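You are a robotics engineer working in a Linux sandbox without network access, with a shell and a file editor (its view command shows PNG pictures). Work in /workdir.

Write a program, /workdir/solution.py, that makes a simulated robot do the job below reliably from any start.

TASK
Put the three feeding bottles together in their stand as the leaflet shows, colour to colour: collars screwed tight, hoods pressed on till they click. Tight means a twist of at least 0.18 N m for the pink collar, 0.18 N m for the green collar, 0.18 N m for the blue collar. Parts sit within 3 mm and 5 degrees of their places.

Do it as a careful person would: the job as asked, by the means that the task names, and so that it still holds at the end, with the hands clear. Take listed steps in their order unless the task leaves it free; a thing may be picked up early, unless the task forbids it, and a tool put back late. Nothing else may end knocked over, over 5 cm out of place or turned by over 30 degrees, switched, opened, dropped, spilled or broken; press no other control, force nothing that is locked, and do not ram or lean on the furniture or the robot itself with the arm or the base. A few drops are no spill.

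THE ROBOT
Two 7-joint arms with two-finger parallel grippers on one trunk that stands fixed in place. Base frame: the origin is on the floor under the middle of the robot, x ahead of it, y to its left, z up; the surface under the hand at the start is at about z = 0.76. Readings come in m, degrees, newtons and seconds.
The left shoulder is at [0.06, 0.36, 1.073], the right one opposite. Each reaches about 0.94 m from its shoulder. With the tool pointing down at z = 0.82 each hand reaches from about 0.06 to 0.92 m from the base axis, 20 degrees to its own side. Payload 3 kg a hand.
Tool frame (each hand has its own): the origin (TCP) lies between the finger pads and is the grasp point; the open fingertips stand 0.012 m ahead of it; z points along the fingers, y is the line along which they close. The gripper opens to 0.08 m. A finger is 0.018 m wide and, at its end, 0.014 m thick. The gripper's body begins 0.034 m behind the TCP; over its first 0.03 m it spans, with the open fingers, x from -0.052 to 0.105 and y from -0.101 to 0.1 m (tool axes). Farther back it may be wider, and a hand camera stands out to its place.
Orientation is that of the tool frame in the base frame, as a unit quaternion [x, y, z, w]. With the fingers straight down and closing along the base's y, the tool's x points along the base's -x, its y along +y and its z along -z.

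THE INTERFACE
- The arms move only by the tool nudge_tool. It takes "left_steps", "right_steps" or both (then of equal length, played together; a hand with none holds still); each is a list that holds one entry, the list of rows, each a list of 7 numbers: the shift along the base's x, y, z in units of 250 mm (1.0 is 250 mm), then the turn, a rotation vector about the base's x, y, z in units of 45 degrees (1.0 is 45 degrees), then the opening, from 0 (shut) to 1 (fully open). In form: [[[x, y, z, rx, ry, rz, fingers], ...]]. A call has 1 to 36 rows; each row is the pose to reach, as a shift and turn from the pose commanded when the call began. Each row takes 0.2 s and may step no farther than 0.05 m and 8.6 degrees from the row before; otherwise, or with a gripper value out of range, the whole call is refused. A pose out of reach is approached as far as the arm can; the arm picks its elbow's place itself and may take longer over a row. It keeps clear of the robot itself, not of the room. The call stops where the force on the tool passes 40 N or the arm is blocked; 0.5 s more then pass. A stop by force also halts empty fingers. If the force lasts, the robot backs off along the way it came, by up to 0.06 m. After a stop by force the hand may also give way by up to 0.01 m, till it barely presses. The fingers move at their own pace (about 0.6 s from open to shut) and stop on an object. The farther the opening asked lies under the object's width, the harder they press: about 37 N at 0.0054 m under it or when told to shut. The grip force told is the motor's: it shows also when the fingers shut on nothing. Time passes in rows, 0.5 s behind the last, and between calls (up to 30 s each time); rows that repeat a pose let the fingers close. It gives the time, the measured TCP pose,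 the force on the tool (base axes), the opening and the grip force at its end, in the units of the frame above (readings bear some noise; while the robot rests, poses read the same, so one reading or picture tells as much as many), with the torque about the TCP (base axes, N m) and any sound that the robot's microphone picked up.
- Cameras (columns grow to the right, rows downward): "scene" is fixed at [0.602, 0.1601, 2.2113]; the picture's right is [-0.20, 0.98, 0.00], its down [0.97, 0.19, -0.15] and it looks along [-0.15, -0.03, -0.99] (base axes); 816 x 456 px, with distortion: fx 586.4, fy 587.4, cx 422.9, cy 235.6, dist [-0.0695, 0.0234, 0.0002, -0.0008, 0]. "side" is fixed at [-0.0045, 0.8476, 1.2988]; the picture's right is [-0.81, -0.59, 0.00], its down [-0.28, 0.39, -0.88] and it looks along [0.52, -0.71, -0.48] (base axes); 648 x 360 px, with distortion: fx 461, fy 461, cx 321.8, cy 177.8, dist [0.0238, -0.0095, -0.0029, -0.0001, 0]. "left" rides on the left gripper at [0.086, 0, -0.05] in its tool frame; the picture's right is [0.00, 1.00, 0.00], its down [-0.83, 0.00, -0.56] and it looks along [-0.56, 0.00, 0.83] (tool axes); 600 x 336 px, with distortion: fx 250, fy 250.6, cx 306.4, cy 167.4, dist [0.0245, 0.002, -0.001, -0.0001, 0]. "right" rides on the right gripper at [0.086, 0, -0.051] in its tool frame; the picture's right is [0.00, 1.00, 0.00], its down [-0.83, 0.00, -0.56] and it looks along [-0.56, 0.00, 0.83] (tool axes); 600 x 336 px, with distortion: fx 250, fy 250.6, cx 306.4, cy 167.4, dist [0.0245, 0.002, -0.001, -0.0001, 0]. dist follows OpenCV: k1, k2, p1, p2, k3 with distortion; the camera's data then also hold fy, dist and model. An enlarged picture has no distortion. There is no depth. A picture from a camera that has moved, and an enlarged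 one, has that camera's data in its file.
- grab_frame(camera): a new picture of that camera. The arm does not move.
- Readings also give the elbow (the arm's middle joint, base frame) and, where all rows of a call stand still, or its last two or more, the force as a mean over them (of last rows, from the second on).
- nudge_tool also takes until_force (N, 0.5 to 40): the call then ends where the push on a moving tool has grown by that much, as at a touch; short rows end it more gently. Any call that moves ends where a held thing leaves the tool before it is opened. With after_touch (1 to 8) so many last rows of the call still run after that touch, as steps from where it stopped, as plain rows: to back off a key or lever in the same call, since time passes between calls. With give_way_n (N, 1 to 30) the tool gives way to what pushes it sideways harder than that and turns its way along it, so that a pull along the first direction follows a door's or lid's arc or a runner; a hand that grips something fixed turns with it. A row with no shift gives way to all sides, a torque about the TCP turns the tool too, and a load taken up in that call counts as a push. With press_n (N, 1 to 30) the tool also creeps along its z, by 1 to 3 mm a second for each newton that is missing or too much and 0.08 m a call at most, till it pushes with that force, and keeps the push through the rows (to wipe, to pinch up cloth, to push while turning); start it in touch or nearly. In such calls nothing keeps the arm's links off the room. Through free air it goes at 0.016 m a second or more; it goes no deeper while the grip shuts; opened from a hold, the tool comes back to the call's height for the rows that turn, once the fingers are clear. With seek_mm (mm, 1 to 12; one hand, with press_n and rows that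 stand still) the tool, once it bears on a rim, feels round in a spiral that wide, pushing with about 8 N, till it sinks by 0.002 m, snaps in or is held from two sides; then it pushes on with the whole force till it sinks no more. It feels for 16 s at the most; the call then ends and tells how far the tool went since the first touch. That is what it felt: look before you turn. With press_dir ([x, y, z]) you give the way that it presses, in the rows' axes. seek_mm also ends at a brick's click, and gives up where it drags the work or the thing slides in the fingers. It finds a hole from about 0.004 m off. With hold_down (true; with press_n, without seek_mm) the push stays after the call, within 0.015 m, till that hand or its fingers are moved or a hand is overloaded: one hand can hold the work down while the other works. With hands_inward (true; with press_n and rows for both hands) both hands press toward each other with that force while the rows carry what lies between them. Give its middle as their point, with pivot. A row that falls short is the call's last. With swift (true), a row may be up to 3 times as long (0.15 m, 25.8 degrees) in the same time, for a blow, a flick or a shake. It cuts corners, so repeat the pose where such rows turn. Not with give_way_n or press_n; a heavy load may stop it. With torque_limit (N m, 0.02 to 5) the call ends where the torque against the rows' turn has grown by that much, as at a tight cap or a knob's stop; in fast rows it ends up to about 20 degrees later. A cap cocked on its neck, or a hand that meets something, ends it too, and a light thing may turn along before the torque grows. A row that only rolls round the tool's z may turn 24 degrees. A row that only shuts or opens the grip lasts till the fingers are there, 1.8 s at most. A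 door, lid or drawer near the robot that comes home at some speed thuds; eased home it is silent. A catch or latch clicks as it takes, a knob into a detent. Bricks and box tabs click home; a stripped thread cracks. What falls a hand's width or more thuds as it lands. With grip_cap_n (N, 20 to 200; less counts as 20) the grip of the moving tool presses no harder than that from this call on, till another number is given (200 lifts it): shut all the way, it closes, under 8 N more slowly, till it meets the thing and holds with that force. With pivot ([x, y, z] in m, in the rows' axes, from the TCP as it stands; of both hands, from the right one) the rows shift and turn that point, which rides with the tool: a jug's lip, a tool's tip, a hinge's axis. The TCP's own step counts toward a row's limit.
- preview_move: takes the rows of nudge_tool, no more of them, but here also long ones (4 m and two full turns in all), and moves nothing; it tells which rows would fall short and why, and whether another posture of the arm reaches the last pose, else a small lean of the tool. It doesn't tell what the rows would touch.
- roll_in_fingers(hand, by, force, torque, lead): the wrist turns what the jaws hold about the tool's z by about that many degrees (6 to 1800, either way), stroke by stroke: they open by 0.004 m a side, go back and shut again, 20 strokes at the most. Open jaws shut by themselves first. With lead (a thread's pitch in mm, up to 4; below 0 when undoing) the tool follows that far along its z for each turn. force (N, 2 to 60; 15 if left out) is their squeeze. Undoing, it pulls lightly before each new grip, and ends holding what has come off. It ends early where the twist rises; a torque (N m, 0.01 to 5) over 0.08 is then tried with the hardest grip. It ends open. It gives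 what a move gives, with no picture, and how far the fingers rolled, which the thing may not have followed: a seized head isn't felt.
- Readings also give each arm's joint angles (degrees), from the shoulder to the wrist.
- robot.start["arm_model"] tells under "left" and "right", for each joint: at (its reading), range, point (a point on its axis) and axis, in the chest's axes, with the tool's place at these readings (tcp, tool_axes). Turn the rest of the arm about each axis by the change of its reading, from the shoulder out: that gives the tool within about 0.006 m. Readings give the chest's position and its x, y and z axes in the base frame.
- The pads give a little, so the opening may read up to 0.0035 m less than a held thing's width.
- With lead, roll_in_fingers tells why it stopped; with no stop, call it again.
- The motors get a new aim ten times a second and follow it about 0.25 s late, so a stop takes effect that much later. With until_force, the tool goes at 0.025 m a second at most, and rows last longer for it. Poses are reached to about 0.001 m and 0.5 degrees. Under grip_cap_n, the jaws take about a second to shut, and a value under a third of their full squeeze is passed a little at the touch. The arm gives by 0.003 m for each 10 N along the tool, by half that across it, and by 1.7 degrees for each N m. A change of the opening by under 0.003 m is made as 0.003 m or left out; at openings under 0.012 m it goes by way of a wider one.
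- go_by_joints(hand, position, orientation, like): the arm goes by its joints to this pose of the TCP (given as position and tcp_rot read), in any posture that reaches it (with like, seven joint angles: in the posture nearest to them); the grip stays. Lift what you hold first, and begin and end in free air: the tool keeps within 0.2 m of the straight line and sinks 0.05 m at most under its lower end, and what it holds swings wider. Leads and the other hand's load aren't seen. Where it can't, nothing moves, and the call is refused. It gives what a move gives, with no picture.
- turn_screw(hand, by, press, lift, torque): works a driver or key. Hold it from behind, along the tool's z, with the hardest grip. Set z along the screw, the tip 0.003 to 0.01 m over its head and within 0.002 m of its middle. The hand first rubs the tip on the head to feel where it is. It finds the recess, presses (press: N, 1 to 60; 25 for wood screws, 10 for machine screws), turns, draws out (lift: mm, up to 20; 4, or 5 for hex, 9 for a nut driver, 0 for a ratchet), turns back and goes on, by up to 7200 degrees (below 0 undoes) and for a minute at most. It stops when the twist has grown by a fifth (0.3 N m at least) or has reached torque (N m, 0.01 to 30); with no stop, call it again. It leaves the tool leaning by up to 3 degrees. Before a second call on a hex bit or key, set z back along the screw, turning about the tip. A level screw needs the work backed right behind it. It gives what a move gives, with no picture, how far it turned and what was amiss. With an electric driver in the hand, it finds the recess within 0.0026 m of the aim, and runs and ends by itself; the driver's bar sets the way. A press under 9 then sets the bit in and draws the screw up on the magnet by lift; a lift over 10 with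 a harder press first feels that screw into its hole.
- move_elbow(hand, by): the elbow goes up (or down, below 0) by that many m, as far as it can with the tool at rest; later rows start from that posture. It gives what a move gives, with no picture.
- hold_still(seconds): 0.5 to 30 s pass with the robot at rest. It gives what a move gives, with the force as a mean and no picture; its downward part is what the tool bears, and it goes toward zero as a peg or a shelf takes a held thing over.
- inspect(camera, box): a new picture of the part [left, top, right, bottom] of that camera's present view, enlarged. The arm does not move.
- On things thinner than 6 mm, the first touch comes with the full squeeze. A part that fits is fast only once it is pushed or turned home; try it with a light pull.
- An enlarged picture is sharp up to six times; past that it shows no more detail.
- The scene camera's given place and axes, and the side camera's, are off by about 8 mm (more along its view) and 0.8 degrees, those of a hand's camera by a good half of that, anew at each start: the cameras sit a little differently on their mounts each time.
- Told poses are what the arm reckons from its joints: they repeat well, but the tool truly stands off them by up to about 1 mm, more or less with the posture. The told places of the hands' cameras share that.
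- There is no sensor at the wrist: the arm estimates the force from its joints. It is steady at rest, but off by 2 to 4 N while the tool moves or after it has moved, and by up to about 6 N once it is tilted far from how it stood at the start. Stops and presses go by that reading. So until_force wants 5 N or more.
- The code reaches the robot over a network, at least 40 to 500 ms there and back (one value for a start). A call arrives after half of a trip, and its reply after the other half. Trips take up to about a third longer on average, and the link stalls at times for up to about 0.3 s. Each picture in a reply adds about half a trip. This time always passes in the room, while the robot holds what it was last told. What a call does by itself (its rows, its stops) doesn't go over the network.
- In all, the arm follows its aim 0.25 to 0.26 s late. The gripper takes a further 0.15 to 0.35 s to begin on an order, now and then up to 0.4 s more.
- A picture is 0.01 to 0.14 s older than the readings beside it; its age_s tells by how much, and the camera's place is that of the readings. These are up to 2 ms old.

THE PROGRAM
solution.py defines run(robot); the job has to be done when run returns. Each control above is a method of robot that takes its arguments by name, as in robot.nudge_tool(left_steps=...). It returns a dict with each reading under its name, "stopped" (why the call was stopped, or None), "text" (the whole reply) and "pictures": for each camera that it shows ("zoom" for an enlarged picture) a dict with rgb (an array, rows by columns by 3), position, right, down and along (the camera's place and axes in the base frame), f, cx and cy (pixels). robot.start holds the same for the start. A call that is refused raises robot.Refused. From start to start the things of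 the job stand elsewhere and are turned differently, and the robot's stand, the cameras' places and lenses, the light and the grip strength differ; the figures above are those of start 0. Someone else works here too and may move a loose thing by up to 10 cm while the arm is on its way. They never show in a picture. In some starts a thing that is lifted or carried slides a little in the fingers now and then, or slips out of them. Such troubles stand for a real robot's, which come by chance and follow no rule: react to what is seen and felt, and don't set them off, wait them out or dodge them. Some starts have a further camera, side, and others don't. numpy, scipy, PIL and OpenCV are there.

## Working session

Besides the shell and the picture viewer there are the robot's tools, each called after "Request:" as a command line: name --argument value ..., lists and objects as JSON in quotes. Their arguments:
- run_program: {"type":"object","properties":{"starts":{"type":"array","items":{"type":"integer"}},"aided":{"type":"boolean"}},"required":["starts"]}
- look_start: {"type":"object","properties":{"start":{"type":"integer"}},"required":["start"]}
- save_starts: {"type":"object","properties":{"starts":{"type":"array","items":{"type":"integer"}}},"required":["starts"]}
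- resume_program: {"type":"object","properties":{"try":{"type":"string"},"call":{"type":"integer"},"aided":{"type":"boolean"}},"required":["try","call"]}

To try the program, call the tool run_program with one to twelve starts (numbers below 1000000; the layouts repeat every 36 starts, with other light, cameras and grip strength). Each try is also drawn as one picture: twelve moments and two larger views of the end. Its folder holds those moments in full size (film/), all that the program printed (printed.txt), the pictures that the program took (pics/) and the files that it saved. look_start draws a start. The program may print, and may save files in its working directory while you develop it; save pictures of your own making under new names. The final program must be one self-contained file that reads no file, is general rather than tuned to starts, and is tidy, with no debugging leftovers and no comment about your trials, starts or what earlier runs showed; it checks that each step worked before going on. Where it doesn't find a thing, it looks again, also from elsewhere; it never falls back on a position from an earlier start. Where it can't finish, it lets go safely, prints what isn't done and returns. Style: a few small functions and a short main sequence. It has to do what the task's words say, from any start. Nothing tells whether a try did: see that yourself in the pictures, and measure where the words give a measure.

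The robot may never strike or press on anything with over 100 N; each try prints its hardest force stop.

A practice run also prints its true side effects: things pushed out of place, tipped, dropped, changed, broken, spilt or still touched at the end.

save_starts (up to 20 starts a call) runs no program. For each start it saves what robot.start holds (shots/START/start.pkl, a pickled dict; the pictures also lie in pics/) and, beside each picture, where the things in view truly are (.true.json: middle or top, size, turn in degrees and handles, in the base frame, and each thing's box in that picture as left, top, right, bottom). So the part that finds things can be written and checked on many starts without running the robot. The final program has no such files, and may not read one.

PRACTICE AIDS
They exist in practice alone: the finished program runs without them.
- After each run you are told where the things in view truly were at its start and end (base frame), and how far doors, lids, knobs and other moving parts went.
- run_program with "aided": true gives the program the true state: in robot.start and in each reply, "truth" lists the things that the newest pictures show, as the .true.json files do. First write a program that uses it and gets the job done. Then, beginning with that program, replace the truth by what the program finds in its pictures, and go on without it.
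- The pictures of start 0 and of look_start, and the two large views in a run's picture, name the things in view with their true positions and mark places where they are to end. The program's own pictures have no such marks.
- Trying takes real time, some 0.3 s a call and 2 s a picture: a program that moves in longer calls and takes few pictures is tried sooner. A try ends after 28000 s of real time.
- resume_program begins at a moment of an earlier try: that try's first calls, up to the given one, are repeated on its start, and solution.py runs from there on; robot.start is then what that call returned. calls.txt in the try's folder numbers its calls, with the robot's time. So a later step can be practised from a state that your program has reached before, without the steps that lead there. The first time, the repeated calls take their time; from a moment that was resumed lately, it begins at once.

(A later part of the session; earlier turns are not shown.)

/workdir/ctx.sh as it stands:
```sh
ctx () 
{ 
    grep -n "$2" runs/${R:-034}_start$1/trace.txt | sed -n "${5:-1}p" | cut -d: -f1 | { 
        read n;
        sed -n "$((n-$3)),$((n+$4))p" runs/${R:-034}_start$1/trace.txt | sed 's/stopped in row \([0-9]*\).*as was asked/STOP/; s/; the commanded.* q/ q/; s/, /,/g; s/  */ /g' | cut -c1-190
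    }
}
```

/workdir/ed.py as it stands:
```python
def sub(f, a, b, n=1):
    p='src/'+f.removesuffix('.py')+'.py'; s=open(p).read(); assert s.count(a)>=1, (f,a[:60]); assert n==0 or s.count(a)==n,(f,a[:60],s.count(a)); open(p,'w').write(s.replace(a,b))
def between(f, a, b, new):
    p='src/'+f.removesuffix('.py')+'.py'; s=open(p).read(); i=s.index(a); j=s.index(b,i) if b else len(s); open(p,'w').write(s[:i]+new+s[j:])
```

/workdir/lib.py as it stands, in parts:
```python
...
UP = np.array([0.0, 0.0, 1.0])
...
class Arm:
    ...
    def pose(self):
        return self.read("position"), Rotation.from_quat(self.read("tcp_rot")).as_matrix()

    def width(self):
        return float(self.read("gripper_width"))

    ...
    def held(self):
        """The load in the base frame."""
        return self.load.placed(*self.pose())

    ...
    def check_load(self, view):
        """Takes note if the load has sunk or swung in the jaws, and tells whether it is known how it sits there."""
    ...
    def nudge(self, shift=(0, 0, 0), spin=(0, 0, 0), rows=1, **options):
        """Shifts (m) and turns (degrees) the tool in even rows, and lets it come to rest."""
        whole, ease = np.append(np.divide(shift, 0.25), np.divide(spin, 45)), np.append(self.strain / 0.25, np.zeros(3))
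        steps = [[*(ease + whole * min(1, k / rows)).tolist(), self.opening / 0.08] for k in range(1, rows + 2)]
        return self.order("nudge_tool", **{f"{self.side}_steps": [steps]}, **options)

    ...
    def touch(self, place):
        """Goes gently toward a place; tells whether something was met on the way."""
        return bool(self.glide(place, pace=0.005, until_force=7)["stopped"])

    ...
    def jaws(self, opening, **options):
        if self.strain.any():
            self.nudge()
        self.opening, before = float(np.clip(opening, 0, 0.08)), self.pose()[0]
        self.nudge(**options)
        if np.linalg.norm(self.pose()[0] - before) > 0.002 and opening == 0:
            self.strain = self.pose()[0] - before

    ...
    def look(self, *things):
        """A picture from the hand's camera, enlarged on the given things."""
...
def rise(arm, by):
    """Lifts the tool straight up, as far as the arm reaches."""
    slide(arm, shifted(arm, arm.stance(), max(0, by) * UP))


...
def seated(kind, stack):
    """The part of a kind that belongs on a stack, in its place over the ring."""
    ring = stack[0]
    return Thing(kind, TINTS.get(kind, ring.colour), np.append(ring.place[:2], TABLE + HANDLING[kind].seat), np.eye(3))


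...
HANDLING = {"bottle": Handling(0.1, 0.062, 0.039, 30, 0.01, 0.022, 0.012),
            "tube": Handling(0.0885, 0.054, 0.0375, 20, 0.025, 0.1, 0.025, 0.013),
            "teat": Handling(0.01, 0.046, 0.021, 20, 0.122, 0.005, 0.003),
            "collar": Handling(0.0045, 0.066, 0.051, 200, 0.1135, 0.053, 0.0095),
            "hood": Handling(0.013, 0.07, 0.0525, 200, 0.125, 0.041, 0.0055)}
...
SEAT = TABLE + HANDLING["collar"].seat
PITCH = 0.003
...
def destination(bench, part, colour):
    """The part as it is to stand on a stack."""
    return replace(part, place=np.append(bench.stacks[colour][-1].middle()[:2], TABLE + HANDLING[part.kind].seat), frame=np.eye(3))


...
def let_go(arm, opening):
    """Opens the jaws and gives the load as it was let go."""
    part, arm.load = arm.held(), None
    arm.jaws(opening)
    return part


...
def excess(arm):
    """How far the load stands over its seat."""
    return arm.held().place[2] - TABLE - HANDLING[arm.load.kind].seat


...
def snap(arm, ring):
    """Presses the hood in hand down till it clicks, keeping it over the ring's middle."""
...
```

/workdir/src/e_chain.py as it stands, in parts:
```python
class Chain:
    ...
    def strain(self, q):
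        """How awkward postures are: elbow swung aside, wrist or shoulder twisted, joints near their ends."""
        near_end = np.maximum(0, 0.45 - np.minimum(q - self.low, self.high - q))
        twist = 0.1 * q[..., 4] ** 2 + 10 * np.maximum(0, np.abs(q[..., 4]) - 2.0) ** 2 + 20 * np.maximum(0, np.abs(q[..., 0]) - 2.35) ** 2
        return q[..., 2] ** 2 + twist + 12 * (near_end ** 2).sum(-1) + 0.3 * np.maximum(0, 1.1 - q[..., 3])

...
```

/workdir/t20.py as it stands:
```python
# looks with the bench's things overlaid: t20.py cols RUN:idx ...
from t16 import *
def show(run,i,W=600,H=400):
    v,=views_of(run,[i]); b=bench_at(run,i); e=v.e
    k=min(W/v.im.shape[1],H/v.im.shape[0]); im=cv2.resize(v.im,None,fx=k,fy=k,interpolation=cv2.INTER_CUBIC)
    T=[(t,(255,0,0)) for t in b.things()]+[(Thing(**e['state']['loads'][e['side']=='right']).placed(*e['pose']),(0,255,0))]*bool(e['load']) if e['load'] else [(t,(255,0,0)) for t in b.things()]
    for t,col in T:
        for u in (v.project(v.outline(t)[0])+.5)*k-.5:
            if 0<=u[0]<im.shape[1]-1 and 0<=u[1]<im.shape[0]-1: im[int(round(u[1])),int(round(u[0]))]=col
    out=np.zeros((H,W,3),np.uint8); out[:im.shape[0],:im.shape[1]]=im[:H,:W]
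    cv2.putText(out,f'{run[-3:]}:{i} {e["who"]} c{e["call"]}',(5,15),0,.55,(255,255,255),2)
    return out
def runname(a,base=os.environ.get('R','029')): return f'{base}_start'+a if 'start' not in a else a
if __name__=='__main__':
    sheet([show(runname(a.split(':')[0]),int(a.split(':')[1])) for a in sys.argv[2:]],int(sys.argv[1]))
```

```bash
cd /workdir; grep -v "revised" runs/042_start109/trace.txt | awk '$1>=366 && $1<=389' | cut -c1-150 | head -40; grep "==\|!!\|look" runs/042_start109/trace.txt | awk '$1>=417 && $1<=470' | cut -c1-90
```

```text
 366  592.4   r release_collar  [0.5432, 0.0984, 0.8989] F [1.8, -0.9, 0.6] Tz 0.05  w 0.066  q [29, 33, 17, 100, -12, 49, -120]
 367  593.4   r take_collar  [0.5423, 0.0983, 0.9001] F [1.3, -1.5, 0.3] Tz 0.06  w 0.066  q [29, 33, 17, 100, -12, 50, -120]
 368  595.2   r jaws  [0.5424, 0.0983, 0.9001] F [1.5, -1.6, 0.3] Tz 0.05  w 0.0456  q [29, 33, 17, 100, -12, 50, -120]
 369  598.2   r press {'press_n': 20, 'torque_limit': 1.0} [0.5446, 0.1006, 0.8976] F [0.5, -1.1, 18.7] Tz 0.1 0.05 w 0.0456  q [53, 32, -10, 100, 7, 
 370  599.1   r jaws  [0.5429, 0.0992, 0.8982] F [2.2, 1.5, 2.4] Tz 0.06  w 0.0456  q [53, 32, -10, 100, 7, 48, 33]
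 371  600.5   r jaws  [0.5422, 0.0985, 0.8967] F [-0.5, -0.5, -0.5] Tz 0.03  w 0.0657  q [52, 32, -10, 100, 8, 48, 33]
 372  602.8   r release_collar  [0.5427, 0.0987, 0.8988] F [0.8, -0.8, -0.3] Tz 0.0  w 0.0657  q [27, 33, 19, 100, -14, 49, -119]
 373  603.8   r take_collar  [0.5423, 0.0982, 0.8988] F [0.0, 0.0, -0.2] Tz 0.02  w 0.0657  q [27, 33, 19, 100, -13, 50, -119]
 374  605.6   r jaws  [0.5423, 0.0983, 0.8988] F [0.2, 0.0, -0.1] Tz 0.03  w 0.0468  q [27, 33, 19, 100, -13, 50, -119]
 375  608.6   r press {'press_n': 20, 'torque_limit': 1.0} [0.5443, 0.0999, 0.8965] F [-0.1, -0.5, 18.6] Tz 0.05 0.04 w 0.0471  q [51, 32, -9, 100, 6,
 376  609.6   r jaws  [0.5426, 0.0983, 0.8971] F [1.2, 1.5, 1.1] Tz -0.06  w 0.0471  q [51, 32, -8, 100, 6, 48, 34]
 377  610.9   r jaws  [0.5428, 0.0982, 0.8959] F [0.4, -1.1, 1.6] Tz -0.03  w 0.066  q [51, 32, -9, 100, 6, 48, 34]
 378  611.9   r release_collar  [0.5424, 0.0978, 0.8972] F [0.0, -0.4, -1.0] Tz -0.04  w 0.066  q [51, 32, -9, 100, 6, 48, 34]
 379  613.4   r rise  [0.5417, 0.0982, 0.9775] F [-0.5, -2.4, -0.2] Tz 0.07  w 0.066  q [51, 25, -9, 98, 4, 57, 35]
 379  613.4 == run_down green
 380  617.9   r go  [0.5634, 0.1815, 0.9849] F [0.6, -2.1, -1.3] Tz -0.01  w 0.066  q [46, 40, 2, 73, -1, 67, -112]
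 381  617.9 look 77 right confirm
 382  619.0   r jaws  [0.5634, 0.1815, 0.9851] F [0.5, -2.1, -1.3] Tz 0.0  w 0.066  q [46, 40, 2, 73, -1, 67, -112]
 383  620.6   r run_down  [0.5624, 0.1819, 0.9089] F [0.2, -1.0, -0.4] Tz 0.0  w 0.066  q [46, 44, 2, 77, -2, 59, -111]
 384  621.5   r take_collar  [0.5626, 0.1817, 0.9046] F [0.3, -0.5, 0.4] Tz -0.1  w 0.066  q [45, 44, 2, 77, -2, 59, -112]
 385  623.4   r jaws  [0.5632, 0.1815, 0.9051] F [0.8, -1.0, -0.3] Tz -0.13  w 0.0468  q [45, 44, 2, 77, -2, 59, -112]
 386  626.3   r press {'press_n': 20, 'torque_limit': 1.0} [0.5651, 0.183, 0.9019] F [-1.6, -2.8, 19.2] Tz 0.09 -0.08 w 0.0468  q [63, 47, -22, 76, 19
 387  627.3   r jaws  [0.5633, 0.1818, 0.9022] F [1.4, 0.3, 3.5] Tz 0.04  w 0.0468  q [63, 47, -22, 77, 19, 60, 43]
 388  629.0   r jaws  [0.5632, 0.1819, 0.9012] F [0.8, -0.4, 0.7] Tz 0.06  w 0.0657  q [63, 47, -22, 77, 19, 60, 43]
 389  631.4   r release_collar  [0.5635, 0.1814, 0.9037] F [0.2, -0.7, -0.6] Tz 0.04  w 0.0657  q [43, 45, 6, 76, -5, 59, -110]
 417  673.4 !! the fingers get no hold on the green collar
 417  673.4 == recover
 422  682.0 look 78 left overview
 424  684.3 look 79 left overview
 426  686.0 look 80 right overview
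 428  687.8 look 81 right overview
 430  690.0 look 82 right overview
 430  690.0 == straighten green
 437  710.2 == recover
 442  717.9 look 83 left overview
 444  720.0 look 84 left overview
 446  721.7 look 85 right overview
 448  723.4 look 86 right overview
 450  725.3 look 87 right overview
 450  725.3 == run_down green
 452  730.7 look 88 left confirm
```

```bash
cd /workdir; R=042 python3 t20.py 3 109:77 109:78 109:81; cat runs/042_start109/calls.txt | sed -n 396,398p | cut -c1-300
```

```text
396 642.8 s nudge_tool
397 645.0 s nudge_tool
398 645.9 s nudge_tool
```

View /workdir/v/a.png

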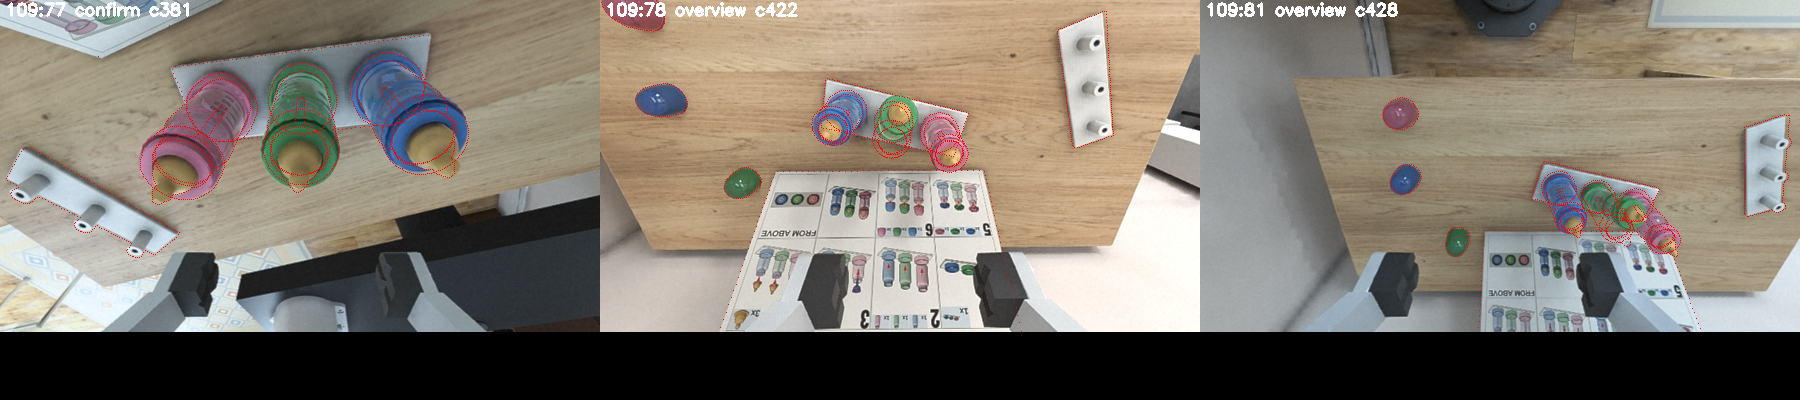

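```bash
cd /workdir; . ./ctx.sh; R=042 ctx 114 "!! the teat does not go" 16 12 | grep -v "seen_top\|revised" | cut -c1-170; echo; R=042 ctx 133 "!! there is no free" 16 8 | grep -v "seen_top\|revised" | cut -c1-150
```

```text
 269 473.6 r carry [0.4961,0.0135,0.8535] F [1.2,-1.0,1.0] Tz 0.07 w 0.0197 q [36,29,5,109,0,56,10]
 270 475.2 r rise [0.4968,0.0135,0.9287] F [0.0,-0.1,0.1] Tz -0.15 w 0.0197 q [35,22,5,108,0,65,10]
 271 478.3 r carry [0.4852,0.1683,0.9282] F [2.0,0.5,0.5] Tz 0.02 w 0.0197 q [44,40,9,78,-1,76,20]
 272 479.7 r carry [0.5219,0.1992,0.9286] F [1.5,0.6,0.8] Tz 0.01 w 0.0197 q [45,53,8,56,-2,85,20]
 273 480.7 r rise [0.5222,0.1993,0.9459] F [1.5,0.3,1.3] Tz -0.12 w 0.0197 q [45,52,8,55,-2,87,20]
 274 483.9 r go [0.5656,0.2369,1.006] F [1.2,0.4,1.0] Tz -0.02 w 0.0197 q [46,52,7,49,-4,79,-76]
 275 487.1 r go [0.6033,0.2685,0.9457] F [0.0,0.9,1.0] Tz 0.04 w 0.0197 q [48,55,2,57,-3,54,-174]
 276 487.1 look 66 right confirm
 277 487.1 look 67 right line_up
 277 487.1 fit note_top flange moved [0.0,-0.5,0.0] turned 0.0 match 1.00 [0.6046,0.2698,0.8855]
 277 487.1 fit check_load squeezed teat moved [0.0,0.3,0.4] turned 0.0 match 0.61 [0.0,0.0003,0.0225]
 278 488.6 r line_up [0.6037,0.2695,0.9186] F [0.3,0.7,0.8] Tz -0.21 w 0.0197 q [48,57,2,58,-4,51,-174]
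 278 488.6 == lower right
 279 490.3 r touch [0.6042,0.2702,0.9102] F [0.8,0.3,0.7] Tz -0.17 w 0.0197 STOP; the q [48,57,2,58,-4,49,-174]
 280 490.3 look 68 right lower
 280 490.3 fit check_load squeezed teat moved [0.0,0.7,0.0] turned 0.0 match 0.59 [0.0,0.0007,0.0221]
 280 490.3 !! the teat does not go home
 280 490.3 == recover
 281 491.6 r back_off [0.6043,0.2705,0.9501] F [0.7,0.5,0.3] Tz 0.05 w 0.0197 q [48,54,3,57,-5,53,-174]
 282 493.5 r rise [0.6046,0.2704,1.0502] F [0.1,-0.6,0.2] Tz -0.06 w 0.0197 q [48,53,4,46,-5,66,-174]
 282 493.5 == lay_down right
 283 498.8 r go [0.4583,0.001,1.1099] F [0.4,0.9,0.2] Tz -0.04 w 0.0197 q [45,3,1,107,-10,81,-42]
 284 500.4 r go [0.4589,0.0008,0.85] F [1.6,0.0,1.0] Tz -0.06 w 0.0197 q [43,23,2,121,-15,48,-34]
 285 500.4 look 69 right confirm
 285 500.4 fit check_load squeezed teat moved [0.0,-0.2,0.6] turned 0.0 match 0.67 [0.0,-0.0002,0.0227]
 286 501.8 r lay_down [0.4571,0.0019,0.8193] F [1.4,0.9,1.1] Tz -0.07 w 0.0197 q [43,27,1,121,-16,44,-33]
 287 504.0 r touch [0.4591,0.0013,0.785] F [0.9,0.3,-0.1] Tz -0.06 w 0.0197 q [43,31,1,120,-18,41,-32]
 288 505.4 r jaws [0.459,0.0013,0.785] F [0.8,0.3,0.1] Tz -0.06 w 0.0378 q [43,31,1,120,-18,41,-32]
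 289 506.9 r rise [0.459,0.001,0.8446] F [0.5,1.0,0.5] Tz -0.12 w 0.0378 q [42,24,2,121,-16,47,-34]

 320 546.8 r jaws [0.2857,-0.3634,0.8579] F [1.9,0.5,-0.5] Tz 0.01 w 0.0658 q [-3,5,-22,158,-146,-28,32]
 321 548.0 r pick [0.2858,-0.364,0.8335] F [-0.1,0.3,-1.0] Tz -0.1 w 0.0658 q [-7,10,-20,158,-137,-26,20]
 322 548.0 look 74 right pick
 322 548.0 fit pick green collar moved [0.2,0.1,0.0] turned 0.0 match 0.93 [0.286,-0.3628,0.7697]
 322 548.0 fit pick green collar moved [-0.1,0.3,0.0] turned 0.0 match 0.98 [0.2859,-0.3624,0.7697]
 323 549.1 r pick [0.2856,-0.3641,0.8187] F [0.3,-1.2,-1.2] Tz -0.08 w 0.0658 q [-13,13,-16,159,-133,-23,15]
 324 551.7 r pick [0.2861,-0.363,0.7786] F [0.4,2.1,-0.9] Tz 0.05 w 0.0658 q [-27,20,-5,161,-117,-16,-5]
 325 553.6 r jaws [0.2862,-0.363,0.7787] F [0.4,2.0,-1.0] Tz 0.05 w 0.0518 q [-27,20,-5,161,-117,-16,-5]
 326 554.8 r rise [0.286,-0.3636,0.8085] F [-0.2,1.2,-0.7] Tz -0.02 w 0.0518 q [-14,15,-16,160,-129,-22,10]
 326 554.8 == line_up right green
 327 557.0 r carry [0.3002,-0.3291,0.8084] F [0.6,1.4,-2.2] Tz 0.01 w 0.0518 q [-8,15,-12,159,-125,-21,15]
 328 558.2 r rise [0.2999,-0.3291,0.8492] F [0.0,0.9,-0.9] Tz -0.08 w 0.0518 q [2,7,-19,157,-141,-26,36]
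 329 562.0 r carry [0.3524,-0.073,0.8485] F [0.3,0.7,1.0] Tz -0.1 w 0.0518 q [43,20,-12,131,-140,-27,86]
 330 563.0 r carry [0.3613,-0.0622,0.8493] F [1.0,0.5,-1.1] Tz 0.04 w 0.0515 q [42,22,-10,128,-143,-28,90]
 331 564.0 r rise [0.3611,-0.0625,0.8574] F [1.7,0.9,-1.3] Tz 0.05 w 0.0515 q [43,21,-11,127,-144,-29,91]
 332 566.5 r go [0.3674,-0.0668,0.8576] F [0.2,1.7,-1.6] Tz 0.02 w 0.0515 q [42,21,-11,127,-144,-29,90]
 332 566.5 !! there is no free way for the arm
 332 566.5 == recover
 332 566.5 == lay_down right
 333 578.3 r carry [0.3626,-0.0591,0.8574] F [-0.5,1.8,-1.4] Tz -0.02 w 0.0515 q [43,21,-11,127,-144,-29,92]
 333 578.3 REFUSED it found no way there; nothing moved [0.31368301032958973,-0.08831698967041027,0.9483478423553899] [85.0,-31.0,-48.0,166.0,-46.0,30
 333 578.3 r go [0.3626,-0.0591,0.8574] F [-0.5,1.8,-1.4] Tz -0.02 w 0.0515 q [43,21,-11,127,-144,-29,92]
 333 578.3 REFUSED it found no way there; nothing moved [0.40231464168574455,-0.00897042973563883,0.9772627568312118] [64.0,-5.0,-29.0,146.0,-95.0,0.0
 333 578.3 r go [0.3626,-0.0591,0.8574] F [-0.5,1.8,-1.4] Tz -0.02 w 0.0515 q [43,21,-11,127,-144,-29,92]
 334 580.7 r go [0.385,-0.0088,0.9208] F [0.8,0.3,-2.5] Tz -0.06 w 0.0515 q [53,8,-20,137,-119,-14,77]
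```

```bash
cd /workdir; . ./ctx.sh; R=042 ctx 118 "!! stopped" 6 3 | grep -v "seen_top\|revised" | cut -c1-170; grep -c "passed its limit" runs/042_start118/trace.txt; grep "==\|!!" runs/042_start115/trace.txt | tail -32 | grep -v "lower\|line_up" | cut -c1-80
```

```text
 405 669.7 r jaws [0.5115,0.0503,0.9016] F [-0.1,-1.6,0.6] Tz -0.14 w 0.066 q [57,24,-16,114,9,43,32]
 406 672.1 r release_collar [0.5122,0.0498,0.9041] F [1.7,1.6,-0.8] Tz 0.03 w 0.066 q [31,23,12,114,-7,44,-124]
 407 673.0 r take_collar [0.5121,0.0498,0.9018] F [0.9,2.2,-0.9] Tz 0.21 w 0.066 q [31,23,12,114,-6,43,-123]
 408 674.9 r jaws [0.5121,0.0499,0.9019] F [1.0,2.1,-0.7] Tz 0.22 w 0.0461 q [31,23,12,114,-6,43,-123]
 409 677.9 r press {'press_n': 20,'torque_limit': 1.0} [0.5129,0.0513,0.898] F [-3.4,-2.1,16.9] Tz 0.09 0.04 w 0.0458 q [54,24,-13,114,7,43,33]
 410 678.8 r jaws [0.5129,0.0509,0.8982] F [-1.2,1.5,-1.5] Tz 0.01 w 0.0458 stopped in row 2 (right hand): the force on the tool passed its limit at 40 N (the reading q [
 410 678.8 !! stopped in row 2 (right hand): the force on the tool passed its limit at 40 N (the readings are from after the stop); the commanded pose is now the measured
 410 678.8 == recover
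 411 680.2 r jaws [0.5129,0.0508,0.8982] F [-1.1,1.5,-1.4] Tz 0.0 w 0.0638 q [54,24,-12,114,7,43,33]
 412 681.4 r back_off [0.5125,0.0508,0.938] F [-2.5,2.7,-1.5] Tz -0.16 w 0.0638 q [54,20,-13,113,6,48,34]
7
 499  840.1 == tighten pink
 499  840.1 == hold_bottle right cost 1.1 open 0.072 pink bottle
 580  970.7 == add hood blue
 580  970.7 == pick right blue hood cost 0.5 open 0.070
 591  990.0 !! the blue hood slipped out of the fingers
 591  990.0 == recover
 605 1008.7 == add hood blue
 605 1008.7 == pick right blue hood cost 2.5 open 0.070
 616 1031.5 == lay_down right
 616 1031.5 == hand_over right cost 0.6 open 0.080 cost 0.8 open 0.080
 617 1034.6 !! the blue hood slipped out of the fingers
 617 1034.6 == recover
 641 1070.1 == add hood blue
 641 1070.1 == pick right blue hood cost 0.6 open 0.070
 662 1103.8 == snap right blue ring
 666 1110.5 == verify right blue
 668 1113.7 == add hood green
 668 1113.7 == pick right green hood cost 0.1 open 0.070
 689 1149.0 == snap right green ring
 693 1155.7 == verify right green
 695 1156.9 == add hood pink
 695 1156.9 == pick right pink hood cost 0.3 open 0.070
 718 1195.4 == snap right pink ring
 722 1202.1 == verify right pink
 724 1206.7 == recover
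```

```bash
cd /workdir; python3 - <<'E'
from ed import sub
sub('f_arm','''    def jaws(self, opening, **options):
        if self.strain.any():
            self.nudge()
''','''    def jaws(self, opening, **options):
        """Opens or shuts the jaws, once any push is taken off; a stop takes it off as well."""
        if self.strain.any():
            with contextlib.suppress(Trouble):
                self.nudge()
''')
sub('j_skills','''    stack = bench.stacks[colour]
    if kind == "hood":
        snap(arm, stack[0])
    part = let_go(arm, HANDLING[kind].opening)
    stack.append(destination(bench, part, colour) if kind not in ("collar", "hood") else seated(kind, stack))
    if kind == "collar":
        stack[-1].place[2] = min(part.place[2], SEAT + 2 * PITCH)
    bench.built.pop(colour, None)
    rise(arm, 0.08)
''','''    stack = bench.stacks[colour]
    if kind == "hood":
        snap(arm, stack[0])
    stack.append(destination(bench, arm.held(), colour) if kind not in ("collar", "hood") else seated(kind, stack))
    if kind == "collar":
        stack[-1].place[2] = min(arm.held().place[2], SEAT + 2 * PITCH)
    bench.built.pop(colour, None)
    let_go(arm, HANDLING[kind].opening)
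    rise(arm, 0.08)
''')
sub('k_screw','''    if arm.opening == 0 and not arm.load:
        arm.jaws(arm.width() + 0.018)
''','''    if not arm.load and not 0 < arm.opening < arm.width() + 0.004:
        arm.jaws(arm.opening or arm.width() + 0.018)
''')
sub('k_screw','''            return
        collar.place[2] = max(''','''            return
        if arm.width() < 0.004:
            break
        collar.place[2] = max(''')
sub('j_skills','''    arm.touch(arm.pose()[0] - (excess(arm) - (how.drop or -0.003)) * UP)
    if excess(arm) > how.enough:
        arm.check_load(arm.look(arm.held()))
''','''    for _ in range(2):
        arm.touch(arm.pose()[0] - (excess(arm) - (how.drop or -0.003)) * UP)
        if excess(arm) <= how.enough:
            return
        arm.check_load(arm.look(arm.held()))
''')
E
sed -n 1,87p src/c_view.py; cat src/e_chain.py
```

```text
TABLE_MIDDLE = np.dstack([*np.mgrid[0.36:0.6:0.004, -0.35:0.6:0.004], np.full((60, 238), TABLE)])


def chroma(rgb):
    logs = np.log(cv2.GaussianBlur(rgb.astype(np.float32), (0, 0), 0.9) + 6)
    return logs[..., [0, 2]] - logs[..., 1:2]


def wood_chroma(rgb, pixels):
    """Colour of the table top, the commonest among the pixels that are not overexposed; all other colours are judged against it."""
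    values = sample(np.dstack([chroma(rgb), np.float32(rgb.max(2))]), pixels, (np.nan,) * 3).reshape(-1, 3)
    values = values[values[:, 2] <= max(246, np.nanpercentile(values[:, 2], 20)), :2]
    wood = values[KDTree(values).query_ball_point(values[::20], 0.04, return_length=True).argmax() * 20]
    for _ in range(3):
        wood = values[np.linalg.norm(values - wood, axis=1) < 0.04].mean(0)
    return wood


def tints(rgb, wood):
    """For each colour a picture that is about 1 or more where it shows and 0 elsewhere."""
    red, blue = np.moveaxis(chroma(rgb) - wood, -1, 0)
    warm, pale = 0.86 * red + 0.5 * blue, 0.86 * blue - 0.5 * red
    wedges = {"pink": (warm - 0.04, 1.5 * (0.48 - pale), 3 * pale + 0.1),
              "green": (-warm - 0.05, 1.5 * (0.5 - pale), 3 * pale + 0.15),
              "blue": (pale - 0.29, 2.5 * (0.17 - warm), 2 * warm + 1.1),
              "purple": (warm - 0.08, 1.5 * (pale - 0.33)),
              "amber": (-1.4 * pale - 0.04, warm + 0.45),
              "white": (1.1 * pale - 0.04, 2 * (0.5 - pale), 0.4 - 2 * np.abs(warm)),
              "wood": (0.4 - 2.5 * np.hypot(warm, pale),)}
    return {name: np.maximum(0, np.minimum.reduce(wedge)) / np.float32(0.2) for name, wedge in wedges.items()}


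def sample(image, pixels, outside=0.0):
    return cv2.remap(image, np.float32(pixels), None, cv2.INTER_LINEAR, borderMode=cv2.BORDER_CONSTANT, borderValue=outside)


def paint(image, corners, value):
    cv2.fillConvexPoly(image, cv2.convexHull(np.int32(np.clip(corners, -8000, 8000) * 8)), value, shift=3)


class View:
    """A picture of a hand's camera; mount is that camera's error (shift and turn along its own axes)."""

    def __init__(self, picture, wood, mount):
        self.told = np.array(picture["position"]), np.array([picture[k] for k in ("right", "down", "along")]).T
        self.f, self.centre = picture["f"], np.array([picture["cx"], picture["cy"]])
        self.remount(mount)
        self.wood = wood_chroma(picture["rgb"], self.project(TABLE_MIDDLE)) if wood is None else wood
        self.hues = np.float32(picture["rgb"] - 0.75 * picture["rgb"].mean(2, keepdims=True))
        self.tints = tints(picture["rgb"], self.wood)
        self.clear = np.ones(picture["rgb"].shape[:2], np.float32)

    def remount(self, mount):
        eye, axes = self.told
        self.eye, self.axes = eye + axes @ mount[:3], axes @ turn(mount[3:])

    def project(self, points):
        local = (points - self.eye) @ self.axes
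        return self.centre + self.f * local[..., :2] / np.maximum(local[..., 2:], 0.01)

    def hiding(self, pieces):
        """The view with all that these pieces cover marked as unseen."""
        view, clear = copy.copy(self), np.ones_like(self.clear)
        for piece in pieces:
            paint(clear, self.project(piece), 0)
        view.clear = self.clear * cv2.erode(clear, np.ones((9, 9)))
        return view

    def within(self, place, frame):
        """The whole view, in a frame at this pose."""
        view = copy.copy(self)
        view.eye, view.axes, view.clear = (self.eye - place) @ frame, frame.T @ self.axes, np.ones_like(self.clear)
        return view

    def outline(self, thing):
        """Points on the thing's outline (base frame) and the outward normals there (in the picture)."""
        points, normals, hulls = [], [], []
        for piece in thing.pieces():
            hull = cv2.convexHull(np.float32(self.project(piece)), returnPoints=False).ravel()
            corners = piece[np.append(hull, hull[0])]
            sides = np.diff(self.project(corners), axis=0)
            lengths = np.linalg.norm(sides, axis=1) + 1e-9
            outward = sides[:, ::-1] * [1, -1] / lengths[:, None]
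            stops = np.arange(0, lengths.sum(), max(2.0, lengths.sum() / 150))
            side, part = np.divmod(np.interp(stops, np.append(0, lengths.cumsum()), np.arange(len(corners))) * 0.999999, 1)
            side = side.astype(int)
            points.append(corners[side] + part[:, None] * (corners[side + 1] - corners[side]))
class Chain:
    """Kinematics of one arm, for many postures at once (joint angles in radians)."""

    def __init__(self, model, chest):
        self.at, (self.low, self.high) = np.radians(model["at"]), np.radians(model["range"]).T
        self.points, self.axes = np.array(model["point"]) + chest, unit(np.array(model["axis"]))
        self.tcp, self.tool = np.array(model["tcp"]) + chest, np.array(model["tool_axes"]).T
        self.cross = [np.cross(np.eye(3), axis) for axis in self.axes]
        self.least, self.most = self.low + 0.12, self.high - 0.12
        self.least[3], self.most[3] = 0.68, self.high[3] - 0.07

    def forward(self, q):
        """Points and axes of the joints, and place and axes of the tool."""
        R, t = np.tile(np.eye(3), (len(q), 1, 1)), np.zeros((len(q), 3))
        points, axes = [], []
        for angle, point, axis, K in zip((q - self.at).T[:, :, None, None], self.points, self.axes, self.cross):
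            points.append(R @ point + t)
            axes.append(R @ axis)
            R = R @ (np.eye(3) + np.sin(angle) * K + (1 - np.cos(angle)) * (K @ K))
            t = points[-1] - R @ point
        return np.stack(points, 1), np.stack(axes, 1), R @ self.tcp + t, R @ self.tool

    def toward(self, q, places, frames, stiff, pull=0.0):
        """One damped step of the joints toward poses, and by how much these were missed before it."""
        points, axes, tcp, R = self.forward(q)
        miss = np.concatenate([places - tcp, 0.3 * Rotation.from_matrix(frames @ R.transpose(0, 2, 1)).as_rotvec()], 1)
        J = np.concatenate([np.cross(axes, tcp[:, None] - points), 0.3 * axes], 2)
        change = np.linalg.solve(J @ J.transpose(0, 2, 1) + stiff[..., None] * np.eye(7), J @ miss[:, :, None] + pull)[:, :, 0]
        return q + change / np.maximum(1, np.abs(change).max(1, keepdims=True) / 0.5), np.linalg.norm(miss, axis=1)

    def refine(self, start, places, frames):
        """Postures near the given ones, with the elbow swung about as far aside, that reach the poses; and which of them do reach."""
        q = start
        for step in range(31):
            leash = 0.02 * np.eye(7)[2] * (step < 22)
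            stiff = leash + (0.004 if step < 22 else 0.0002) + 5.0 * ((q <= self.least) | (q >= self.most)) * (step % 3 > 0)
            q, miss = self.toward(q, places, frames, stiff, (leash * (start - q))[:, :, None])
            q = np.clip(q, self.least, self.most)
        return q, miss < 0.001

    def follow(self, q, shift, count):
        """The postures that the robot takes as tools shift in even steps, and which come before a joint's end or a jump."""
        (places, frames), postures, smooth = self.forward(q)[2:], [q], [np.ones(len(q), bool)]
        least, most = np.minimum(self.least - 0.06, q), np.maximum(self.most + 0.06, q)
        for share in np.linspace(0, 1, count)[1:]:
            for _ in range(4):
                q, miss = self.toward(q, places + share * shift, frames, np.full(7, 0.0002))
            smooth.append(smooth[-1] & (miss < 0.003) & ((least <= q) & (q <= most) & (np.abs(q - postures[-1]) < 0.4)).all(1))
            postures.append(q)
        return np.array(postures), np.array(smooth)

    def strain(self, q):
        """How awkward postures are: elbow swung aside, wrist or shoulder twisted, joints near their ends."""
        near_end = np.maximum(0, 0.45 - np.minimum(q - self.low, self.high - q))
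        twist = 0.1 * q[..., 4] ** 2 + 10 * np.maximum(0, np.abs(q[..., 4]) - 2.0) ** 2 + 20 * np.maximum(0, np.abs(q[..., 0]) - 2.35) ** 2
        return q[..., 2] ** 2 + twist + 12 * (near_end ** 2).sum(-1) + 0.3 * np.maximum(0, 1.1 - q[..., 3])

    def inverse(self, places, frames, swivel=0.0):
        """The easiest posture for each pose, and its strain (infinite if out of reach); near the shoulder the elbow may swing wide."""
        middle, reach = (self.low[6] + self.high[6]) / 2, places - 0.2 * frames[:, :, 2] - self.points[0]
        swivels = (swivel, -1.3, 1.3) if np.linalg.norm(places[:, :2] - self.points[0, :2], axis=1).min() < 0.28 else (swivel,)
        seeds = np.array([[0, 0.2 + 0.8 * abs(aside), aside, 1.9, twist, 1.0, middle + roll]
                          for aside in swivels for twist in (-1.2, 1.2) for roll in (-1.9, 0, 1.9)])
        q = np.tile(seeds, (len(places), 1, 1))
        q[:, :, 0] = (self.axes[0, 2] * np.arctan2(reach[:, 1], reach[:, 0]))[:, None] - seeds[:, 2]
        q, reached = self.refine(q.reshape(-1, 7), places.repeat(len(seeds), 0), frames.repeat(len(seeds), 0))
        strain = np.where(reached, self.strain(q), np.inf).reshape(len(places), -1)
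        return q.reshape(len(places), -1, 7)[np.arange(len(places)), strain.argmin(1)], strain.min(1)
```

```bash
cd /workdir; grep -h -A3 "== lower" runs/03[89]_*/trace.txt runs/04[12]_*/trace.txt | grep -c "look.*lower"; for f in runs/03[89]_*/trace.txt runs/04[12]_*/trace.txt; do grep -B1 -A3 "look.* lower$" $f | grep -v "check_load.*moved.*turned [1-9]" | cut -c1-150 | sed "s|^|${f:5:12} |" ; done | grep -v "look\|--" | head -50
```

```text
24
038_start72/   46  112.2   l touch  [0.5719, 0.0436, 0.9024] F [0.2, -1.5, 0.6] Tz 0.1  w 0.0398 stopped in row 4 (left hand): the force on the tool changed by as 
038_start72/   47  112.2    fit check_load blue bottle moved [0.0, 0.3, 0.9] turned 0.0 match 0.55 [0.0, 0.0003, 0.0579]
038_start72/   48  125.7   l press {'press_n': 10, 'seek_mm': 5} [0.578, 0.0438, 0.8828] F [0.0, -1.0, 0.3] Tz 0.07 0.21 w 0.0398 stopped in row 7 (left hand): it 
038_start72/   49  127.2   l jaws  [0.578, 0.0438, 0.8828] F [0.0, -1.1, -0.2] Tz 0.05  w 0.062  q [32, 25, 0, 114, 2, 43, 61]
038_start73/   66  144.0   l touch  [0.5446, 0.0994, 0.903] F [-0.3, -0.7, 1.5] Tz 0.02  w 0.04 stopped in row 4 (left hand): the force on the tool changed by as m
038_start73/   67  144.0    fit check_load blue bottle moved [0.0, 1.1, -0.3] turned 0.0 match 0.49 [0.0, 0.0011, 0.0567]
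038_start73/   68  158.2   l press {'press_n': 10, 'seek_mm': 5} [0.5466, 0.0996, 0.8821] F [-0.3, -0.2, -0.3] Tz 0.15 0.05 w 0.04 stopped in row 7 (left hand): it
038_start73/   69  159.7   l jaws  [0.5466, 0.0996, 0.882] F [-0.3, 0.0, -1.2] Tz 0.15  w 0.0621  q [26, 18, 2, 124, 0, 41, -14]
038_start74/   68  163.8   l touch  [0.5732, 0.0595, 0.9028] F [-0.2, 1.2, 0.3] Tz 0.22  w 0.0394 stopped in row 4 (left hand): the force on the tool changed by as
038_start74/   69  163.8    fit check_load blue bottle moved [0.0, -0.6, 0.1] turned 0.0 match 0.57 [0.0, -0.0006, 0.0571]
038_start74/   70  182.9   l press {'press_n': 10, 'seek_mm': 5} [0.5738, 0.0635, 0.8832] F [-0.8, 1.3, 2.3] Tz 0.12 -0.18 w 0.0388 stopped in row 7 (left hand): i
038_start74/   71  184.4   l jaws  [0.5737, 0.0636, 0.8831] F [-1.0, 1.5, 1.6] Tz 0.11  w 0.0619  q [30, 22, 0, 119, 3, 38, 89]
038_start76/  408  860.4   r touch  [0.4877, 0.2118, 0.9009] F [1.0, -0.1, -0.3] Tz 0.01  w 0.0515 stopped in row 12 (right hand): the force on the tool changed by
038_start76/  409  860.4    fit check_load blue collar moved [0.0, 0.6, 1.5] turned 0.0 match 0.52 [0.0, 0.0006, 0.0112]
038_start76/  410  863.4   r press {'press_n': 12} [0.4882, 0.2117, 0.897] F [-2.9, -2.2, 11.9] Tz -0.1 0.05 w 0.0515  q [55, 40, -2, 86, 2, 54, 42]
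038_start76/  411  865.6   r press {'press_n': 12} [0.4881, 0.212, 0.8971] F [1.6, -3.6, 11.0] Tz 0.01 0.04 w 0.0515  q [52, 40, 2, 86, -1, 54, 24]
038_start80/  652 1288.9   r touch  [0.6605, 0.1844, 0.9187] F [1.2, 0.6, 1.5] Tz 0.2  w 0.0511 stopped in row 12 (right hand): the force on the tool changed by as
038_start80/  653 1288.9    fit check_load pink hood moved [0.0, -1.7, -2.6] turned 0.0 match 0.46 [0.0, -0.0017, 0.0221]
038_start80/  653 1288.9 == snap right pink ring
038_start80/  654 1292.4   r press {'press_n': 24, 'torque_limit': 2} [0.6639, 0.1867, 0.9147] F [-0.1, -1.7, 22.3] Tz 0.06 -0.11 w 0.0511  q [42, 51, 0, 70, -1, 4
038_start81/  372  696.0   r touch  [0.5157, 0.0825, 0.9016] F [0.5, -1.6, 0.2] Tz -0.01  w 0.0521 stopped in row 12 (right hand): the force on the tool changed by
038_start81/  373  696.0    fit check_load pink collar moved [0.0, 0.4, 0.9] turned 0.0 match 0.87 [0.0, 0.0004, 0.0106]
038_start81/  374  698.4   r press {'press_n': 12} [0.5166, 0.0835, 0.8959] F [-0.1, -3.5, 12.3] Tz 0.02 0.09 w 0.0521  q [46, 27, -2, 108, 1, 45, 18]
038_start81/  375  700.5   r press {'press_n': 12} [0.5169, 0.0831, 0.896] F [-0.1, -0.5, 10.1] Tz -0.07 0.06 w 0.0521  q [43, 27, 2, 108, -1, 44, 0]
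038_start81/  608 1146.9   r touch  [0.5081, 0.2536, 0.9168] F [-1.4, -0.1, 2.7] Tz 0.06  w 0.0521 stopped in row 11 (right hand): the force on the tool changed by
038_start81/  609 1146.9    fit check_load blue hood moved [0.0, -1.0, -4.9] turned 0.0 match 0.48 [0.0, -0.001, 0.0199]
038_start81/  609 1146.9 == snap right blue ring
038_start81/  610 1150.2   r press {'press_n': 24, 'torque_limit': 2} [0.508, 0.2534, 0.9104] F [-2.2, -6.0, 22.0] Tz -0.05 0.14 w 0.0521  heard: snap q [53, 48, 1
039_start85/   44  100.6   l touch  [0.4706, 0.0052, 0.9023] F [-0.6, 1.5, 0.1] Tz -0.07  w 0.0398 stopped in row 4 (left hand): the force on the tool changed by a
039_start85/   45  100.6    fit check_load blue bottle moved [0.0, -1.1, 1.3] turned 0.0 match 0.61 [0.0, -0.0011, 0.0583]
039_start85/   46  118.4   l press {'press_n': 10, 'seek_mm': 5} [0.4686, 0.0097, 0.9017] F [1.5, -1.1, 5.9] Tz -0.05 -0.07 w 0.0394  q [38, 13, 2, 130, 4, 37, 84]
039_start85/   46  118.4 !! the blue bottle does not go home
039_start86/  334  565.1   r touch  [0.4822, 0.0971, 0.9043] F [-1.5, -1.3, -0.8] Tz -0.02  w 0.0522 stopped in row 12 (right hand): the force on the tool changed 
039_start86/  335  565.1    fit check_load green collar moved [0.0, -0.1, 2.7] turned 0.0 match 0.64 [0.0, -0.0001, 0.0123]
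039_start86/  336  567.4   r press {'press_n': 12} [0.4827, 0.0982, 0.8971] F [-2.4, -2.8, 10.9] Tz 0.01 -0.06 w 0.0522  q [49, 25, -2, 111, 1, 43, 6]
039_start86/  337  569.5   r press {'press_n': 12} [0.4827, 0.0985, 0.8972] F [-3.0, -2.8, 11.6] Tz -0.11 -0.05 w 0.0522  q [46, 25, 2, 111, -1, 43, -12]
039_start87/   89  176.3   l touch  [0.3195, 0.0394, 0.8986] F [0.8, -1.0, -1.3] Tz -0.03  w 0.0396 stopped in row 5 (left hand): the force on the tool changed by 
039_start87/   90  176.3    fit check_load pink bottle moved [0.0, 0.5, 1.2] turned 0.0 match 0.66 [0.0, 0.0005, 0.0582]
039_start87/   91  195.1   l press {'press_n': 10, 'seek_mm': 5} [0.315, 0.0417, 0.882] F [7.2, -5.1, 9.2] Tz 0.03 -0.02 w 0.0396  q [48, -2, 3, 156, -1, 26, -37]
039_start87/   92  196.3   l jaws  [0.3126, 0.0439, 0.8827] F [4.5, -2.6, 0.0] Tz -0.02  w 0.0396  q [48, -3, 3, 156, -1, 27, -38]
039_start89/   44   91.2   r touch  [0.6436, 0.0063, 0.9024] F [1.8, 0.2, -0.9] Tz -0.07  w 0.04 stopped in row 5 (right hand): the force on the tool changed by as
039_start89/   45   91.2    fit check_load blue bottle moved [0.0, 1.2, -0.1] turned 0.0 match 0.44 [0.0, 0.0012, 0.0569]
039_start89/   46  108.4   r press {'press_n': 10, 'seek_mm': 5} [0.6448, 0.0121, 0.9017] F [0.3, 0.7, 6.1] Tz 0.03 0.06 w 0.0397  q [31, 36, 2, 91, -1, 54, -1]
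039_start89/   46  108.4 !! the blue bottle does not go home
039_start91/  310  542.3   r touch  [0.3863, 0.0472, 0.9013] F [0.9, -1.4, 2.5] Tz 0.2  w 0.0508 stopped in row 12 (right hand): the force on the tool changed by a
039_start91/  311  542.3    fit check_load pink collar moved [0.0, 0.0, -3.9] turned 0.0 match 0.64 [0.0, 0.0, 0.0058]
039_start91/  312  544.1   r jaws  [0.3863, 0.0472, 0.9013] F [1.1, -1.0, 2.0] Tz 0.18  w 0.0658  q [41, 11, 10, 133, -4, 36, 39]
039_start91/  313  545.9   r rise  [0.3862, 0.047, 0.9817] F [4.0, 1.4, -0.6] Tz -0.09  w 0.0658  q [40, 2, 11, 130, -1, 48, 37]
039_start93/   63  118.7   l touch  [0.4988, -0.0944, 0.9023] F [1.1, 0.7, 2.0] Tz -0.12  w 0.0398 stopped in row 4 (left hand): the force on the tool changed by a
039_start93/   64  118.7    fit check_load blue bottle moved [0.0, -1.3, 0.5] turned 0.0 match 0.51 [0.0, -0.0013, 0.0575]
```

```bash
cd /workdir && cat build.sh mk.sh fk.sh && diff -r src_bak_042 src; wc -l src/*
```

```text
#!/bin/sh
# concatenates src/*.py into $1
python3 - "$1" <<'PY'
import glob,sys
open(sys.argv[1],'w').write('\n\n\n'.join(open(f).read().strip('\n') for f in sorted(glob.glob('/workdir/src/*.py')))+'\n')
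PY
#!/bin/sh
# mk.sh [RUN CALL]: dev build; with RUN CALL resumes there and runs dev_stop.py
./build.sh lib.py
if [ -n "$1" ]; then (cat lib.py dev_log.py; python3 resume.py $1 $2; cat dev_resume.py dev_stop.py) > solution.py; else cat lib.py dev_log.py > solution.py; fi
python3 -c "import solution"
#!/bin/sh
# fk.sh layouts... (T=1 for tightening only); works on a copy of lib.py
export OMP_NUM_THREADS=1 OPENBLAS_NUM_THREADS=1 PYTHONPATH=/workdir:$PYTHONPATH
d=$(mktemp -d); cp lib.py fake.py $d
printf '%s\n' "$@" | xargs -P${P:-2} -n3 python3 $d/fake.py 2>&1 | sed -u "s/'work', //; s/, 'travel'//; s/'//g"
diff -r src_bak_042/f_arm.py src/f_arm.py
122a123
>         """Opens or shuts the jaws, once any push is taken off; a stop takes it off as well."""
124c125,126
<             self.nudge()
---
>             with contextlib.suppress(Trouble):
>                 self.nudge()
diff -r src_bak_042/j_skills.py src/j_skills.py
192,193c192,195
<     arm.touch(arm.pose()[0] - (excess(arm) - (how.drop or -0.003)) * UP)
<     if excess(arm) > how.enough:
---
>     for _ in range(2):
>         arm.touch(arm.pose()[0] - (excess(arm) - (how.drop or -0.003)) * UP)
>         if excess(arm) <= how.enough:
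>             return
238,239c240
<     part = let_go(arm, HANDLING[kind].opening)
<     stack.append(destination(bench, part, colour) if kind not in ("collar", "hood") else seated(kind, stack))
---
>     stack.append(destination(bench, arm.held(), colour) if kind not in ("collar", "hood") else seated(kind, stack))
241c242
<         stack[-1].place[2] = min(part.place[2], SEAT + 2 * PITCH)
---
>         stack[-1].place[2] = min(arm.held().place[2], SEAT + 2 * PITCH)
242a244
>     let_go(arm, HANDLING[kind].opening)
diff -r src_bak_042/k_screw.py src/k_screw.py
7a8,9
>         if arm.width() < 0.004:
>             break
103,104c105,106
<     if arm.opening == 0 and not arm.load:
<         arm.jaws(arm.width() + 0.018)
---
>     if not arm.load and not 0 < arm.opening < arm.width() + 0.004:
>         arm.jaws(arm.opening or arm.width() + 0.018)
   47 src/a_head.py
   85 src/b_shapes.py
  146 src/c_view.py
  112 src/d_find.py
   70 src/e_chain.py
  165 src/f_arm.py
  182 src/g_room.py
  241 src/h_bench.py
  239 src/i_plan.py
  265 src/j_skills.py
  119 src/k_screw.py
   64 src/m_main.py
 1735 total
```

```bash
cd /workdir && ./build.sh lib.py && python3 -c "import lib" && timeout 500 ./fk.sh 3 25 2>&1 | tail -20
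```

```text
3 sim 1027 real 163 [tube, tube] bo0.8/0.5/0.3 tu0.7/1.4/1.7 te0.7/0.4/0.8 co0.6/0.4/1.0 ho1.1/0.2/1.0 
    l nudge [add, fetch, take_anyhow, pick, glide] room 4 other 388 x1 
    l nudge [add, fetch, take_anyhow, pick, glide] room 4 other 466 x1 
    l nudge [add, fetch, take_anyhow, pick, rise, slide] room 4 other 466 x1
25 sim 1009 real 124 [tube, tube] bo0.6/0.5/0.0 tu0.8/1.0/1.5 te0.3/0.3/0.7 co0.3/0.5/1.3 ho0.8/0.3/1.0 
    l nudge [add, fetch, pick, glide] room 4 other 467 x1 
    l nudge [add, fetch, take_anyhow, pick, glide] room 4 other 464 x1 
    l nudge [add, fetch, take_anyhow, pick, rise, slide] room 4 other 464 x1 
    r nudge [run_down, press] room 4 other 226 x1
```

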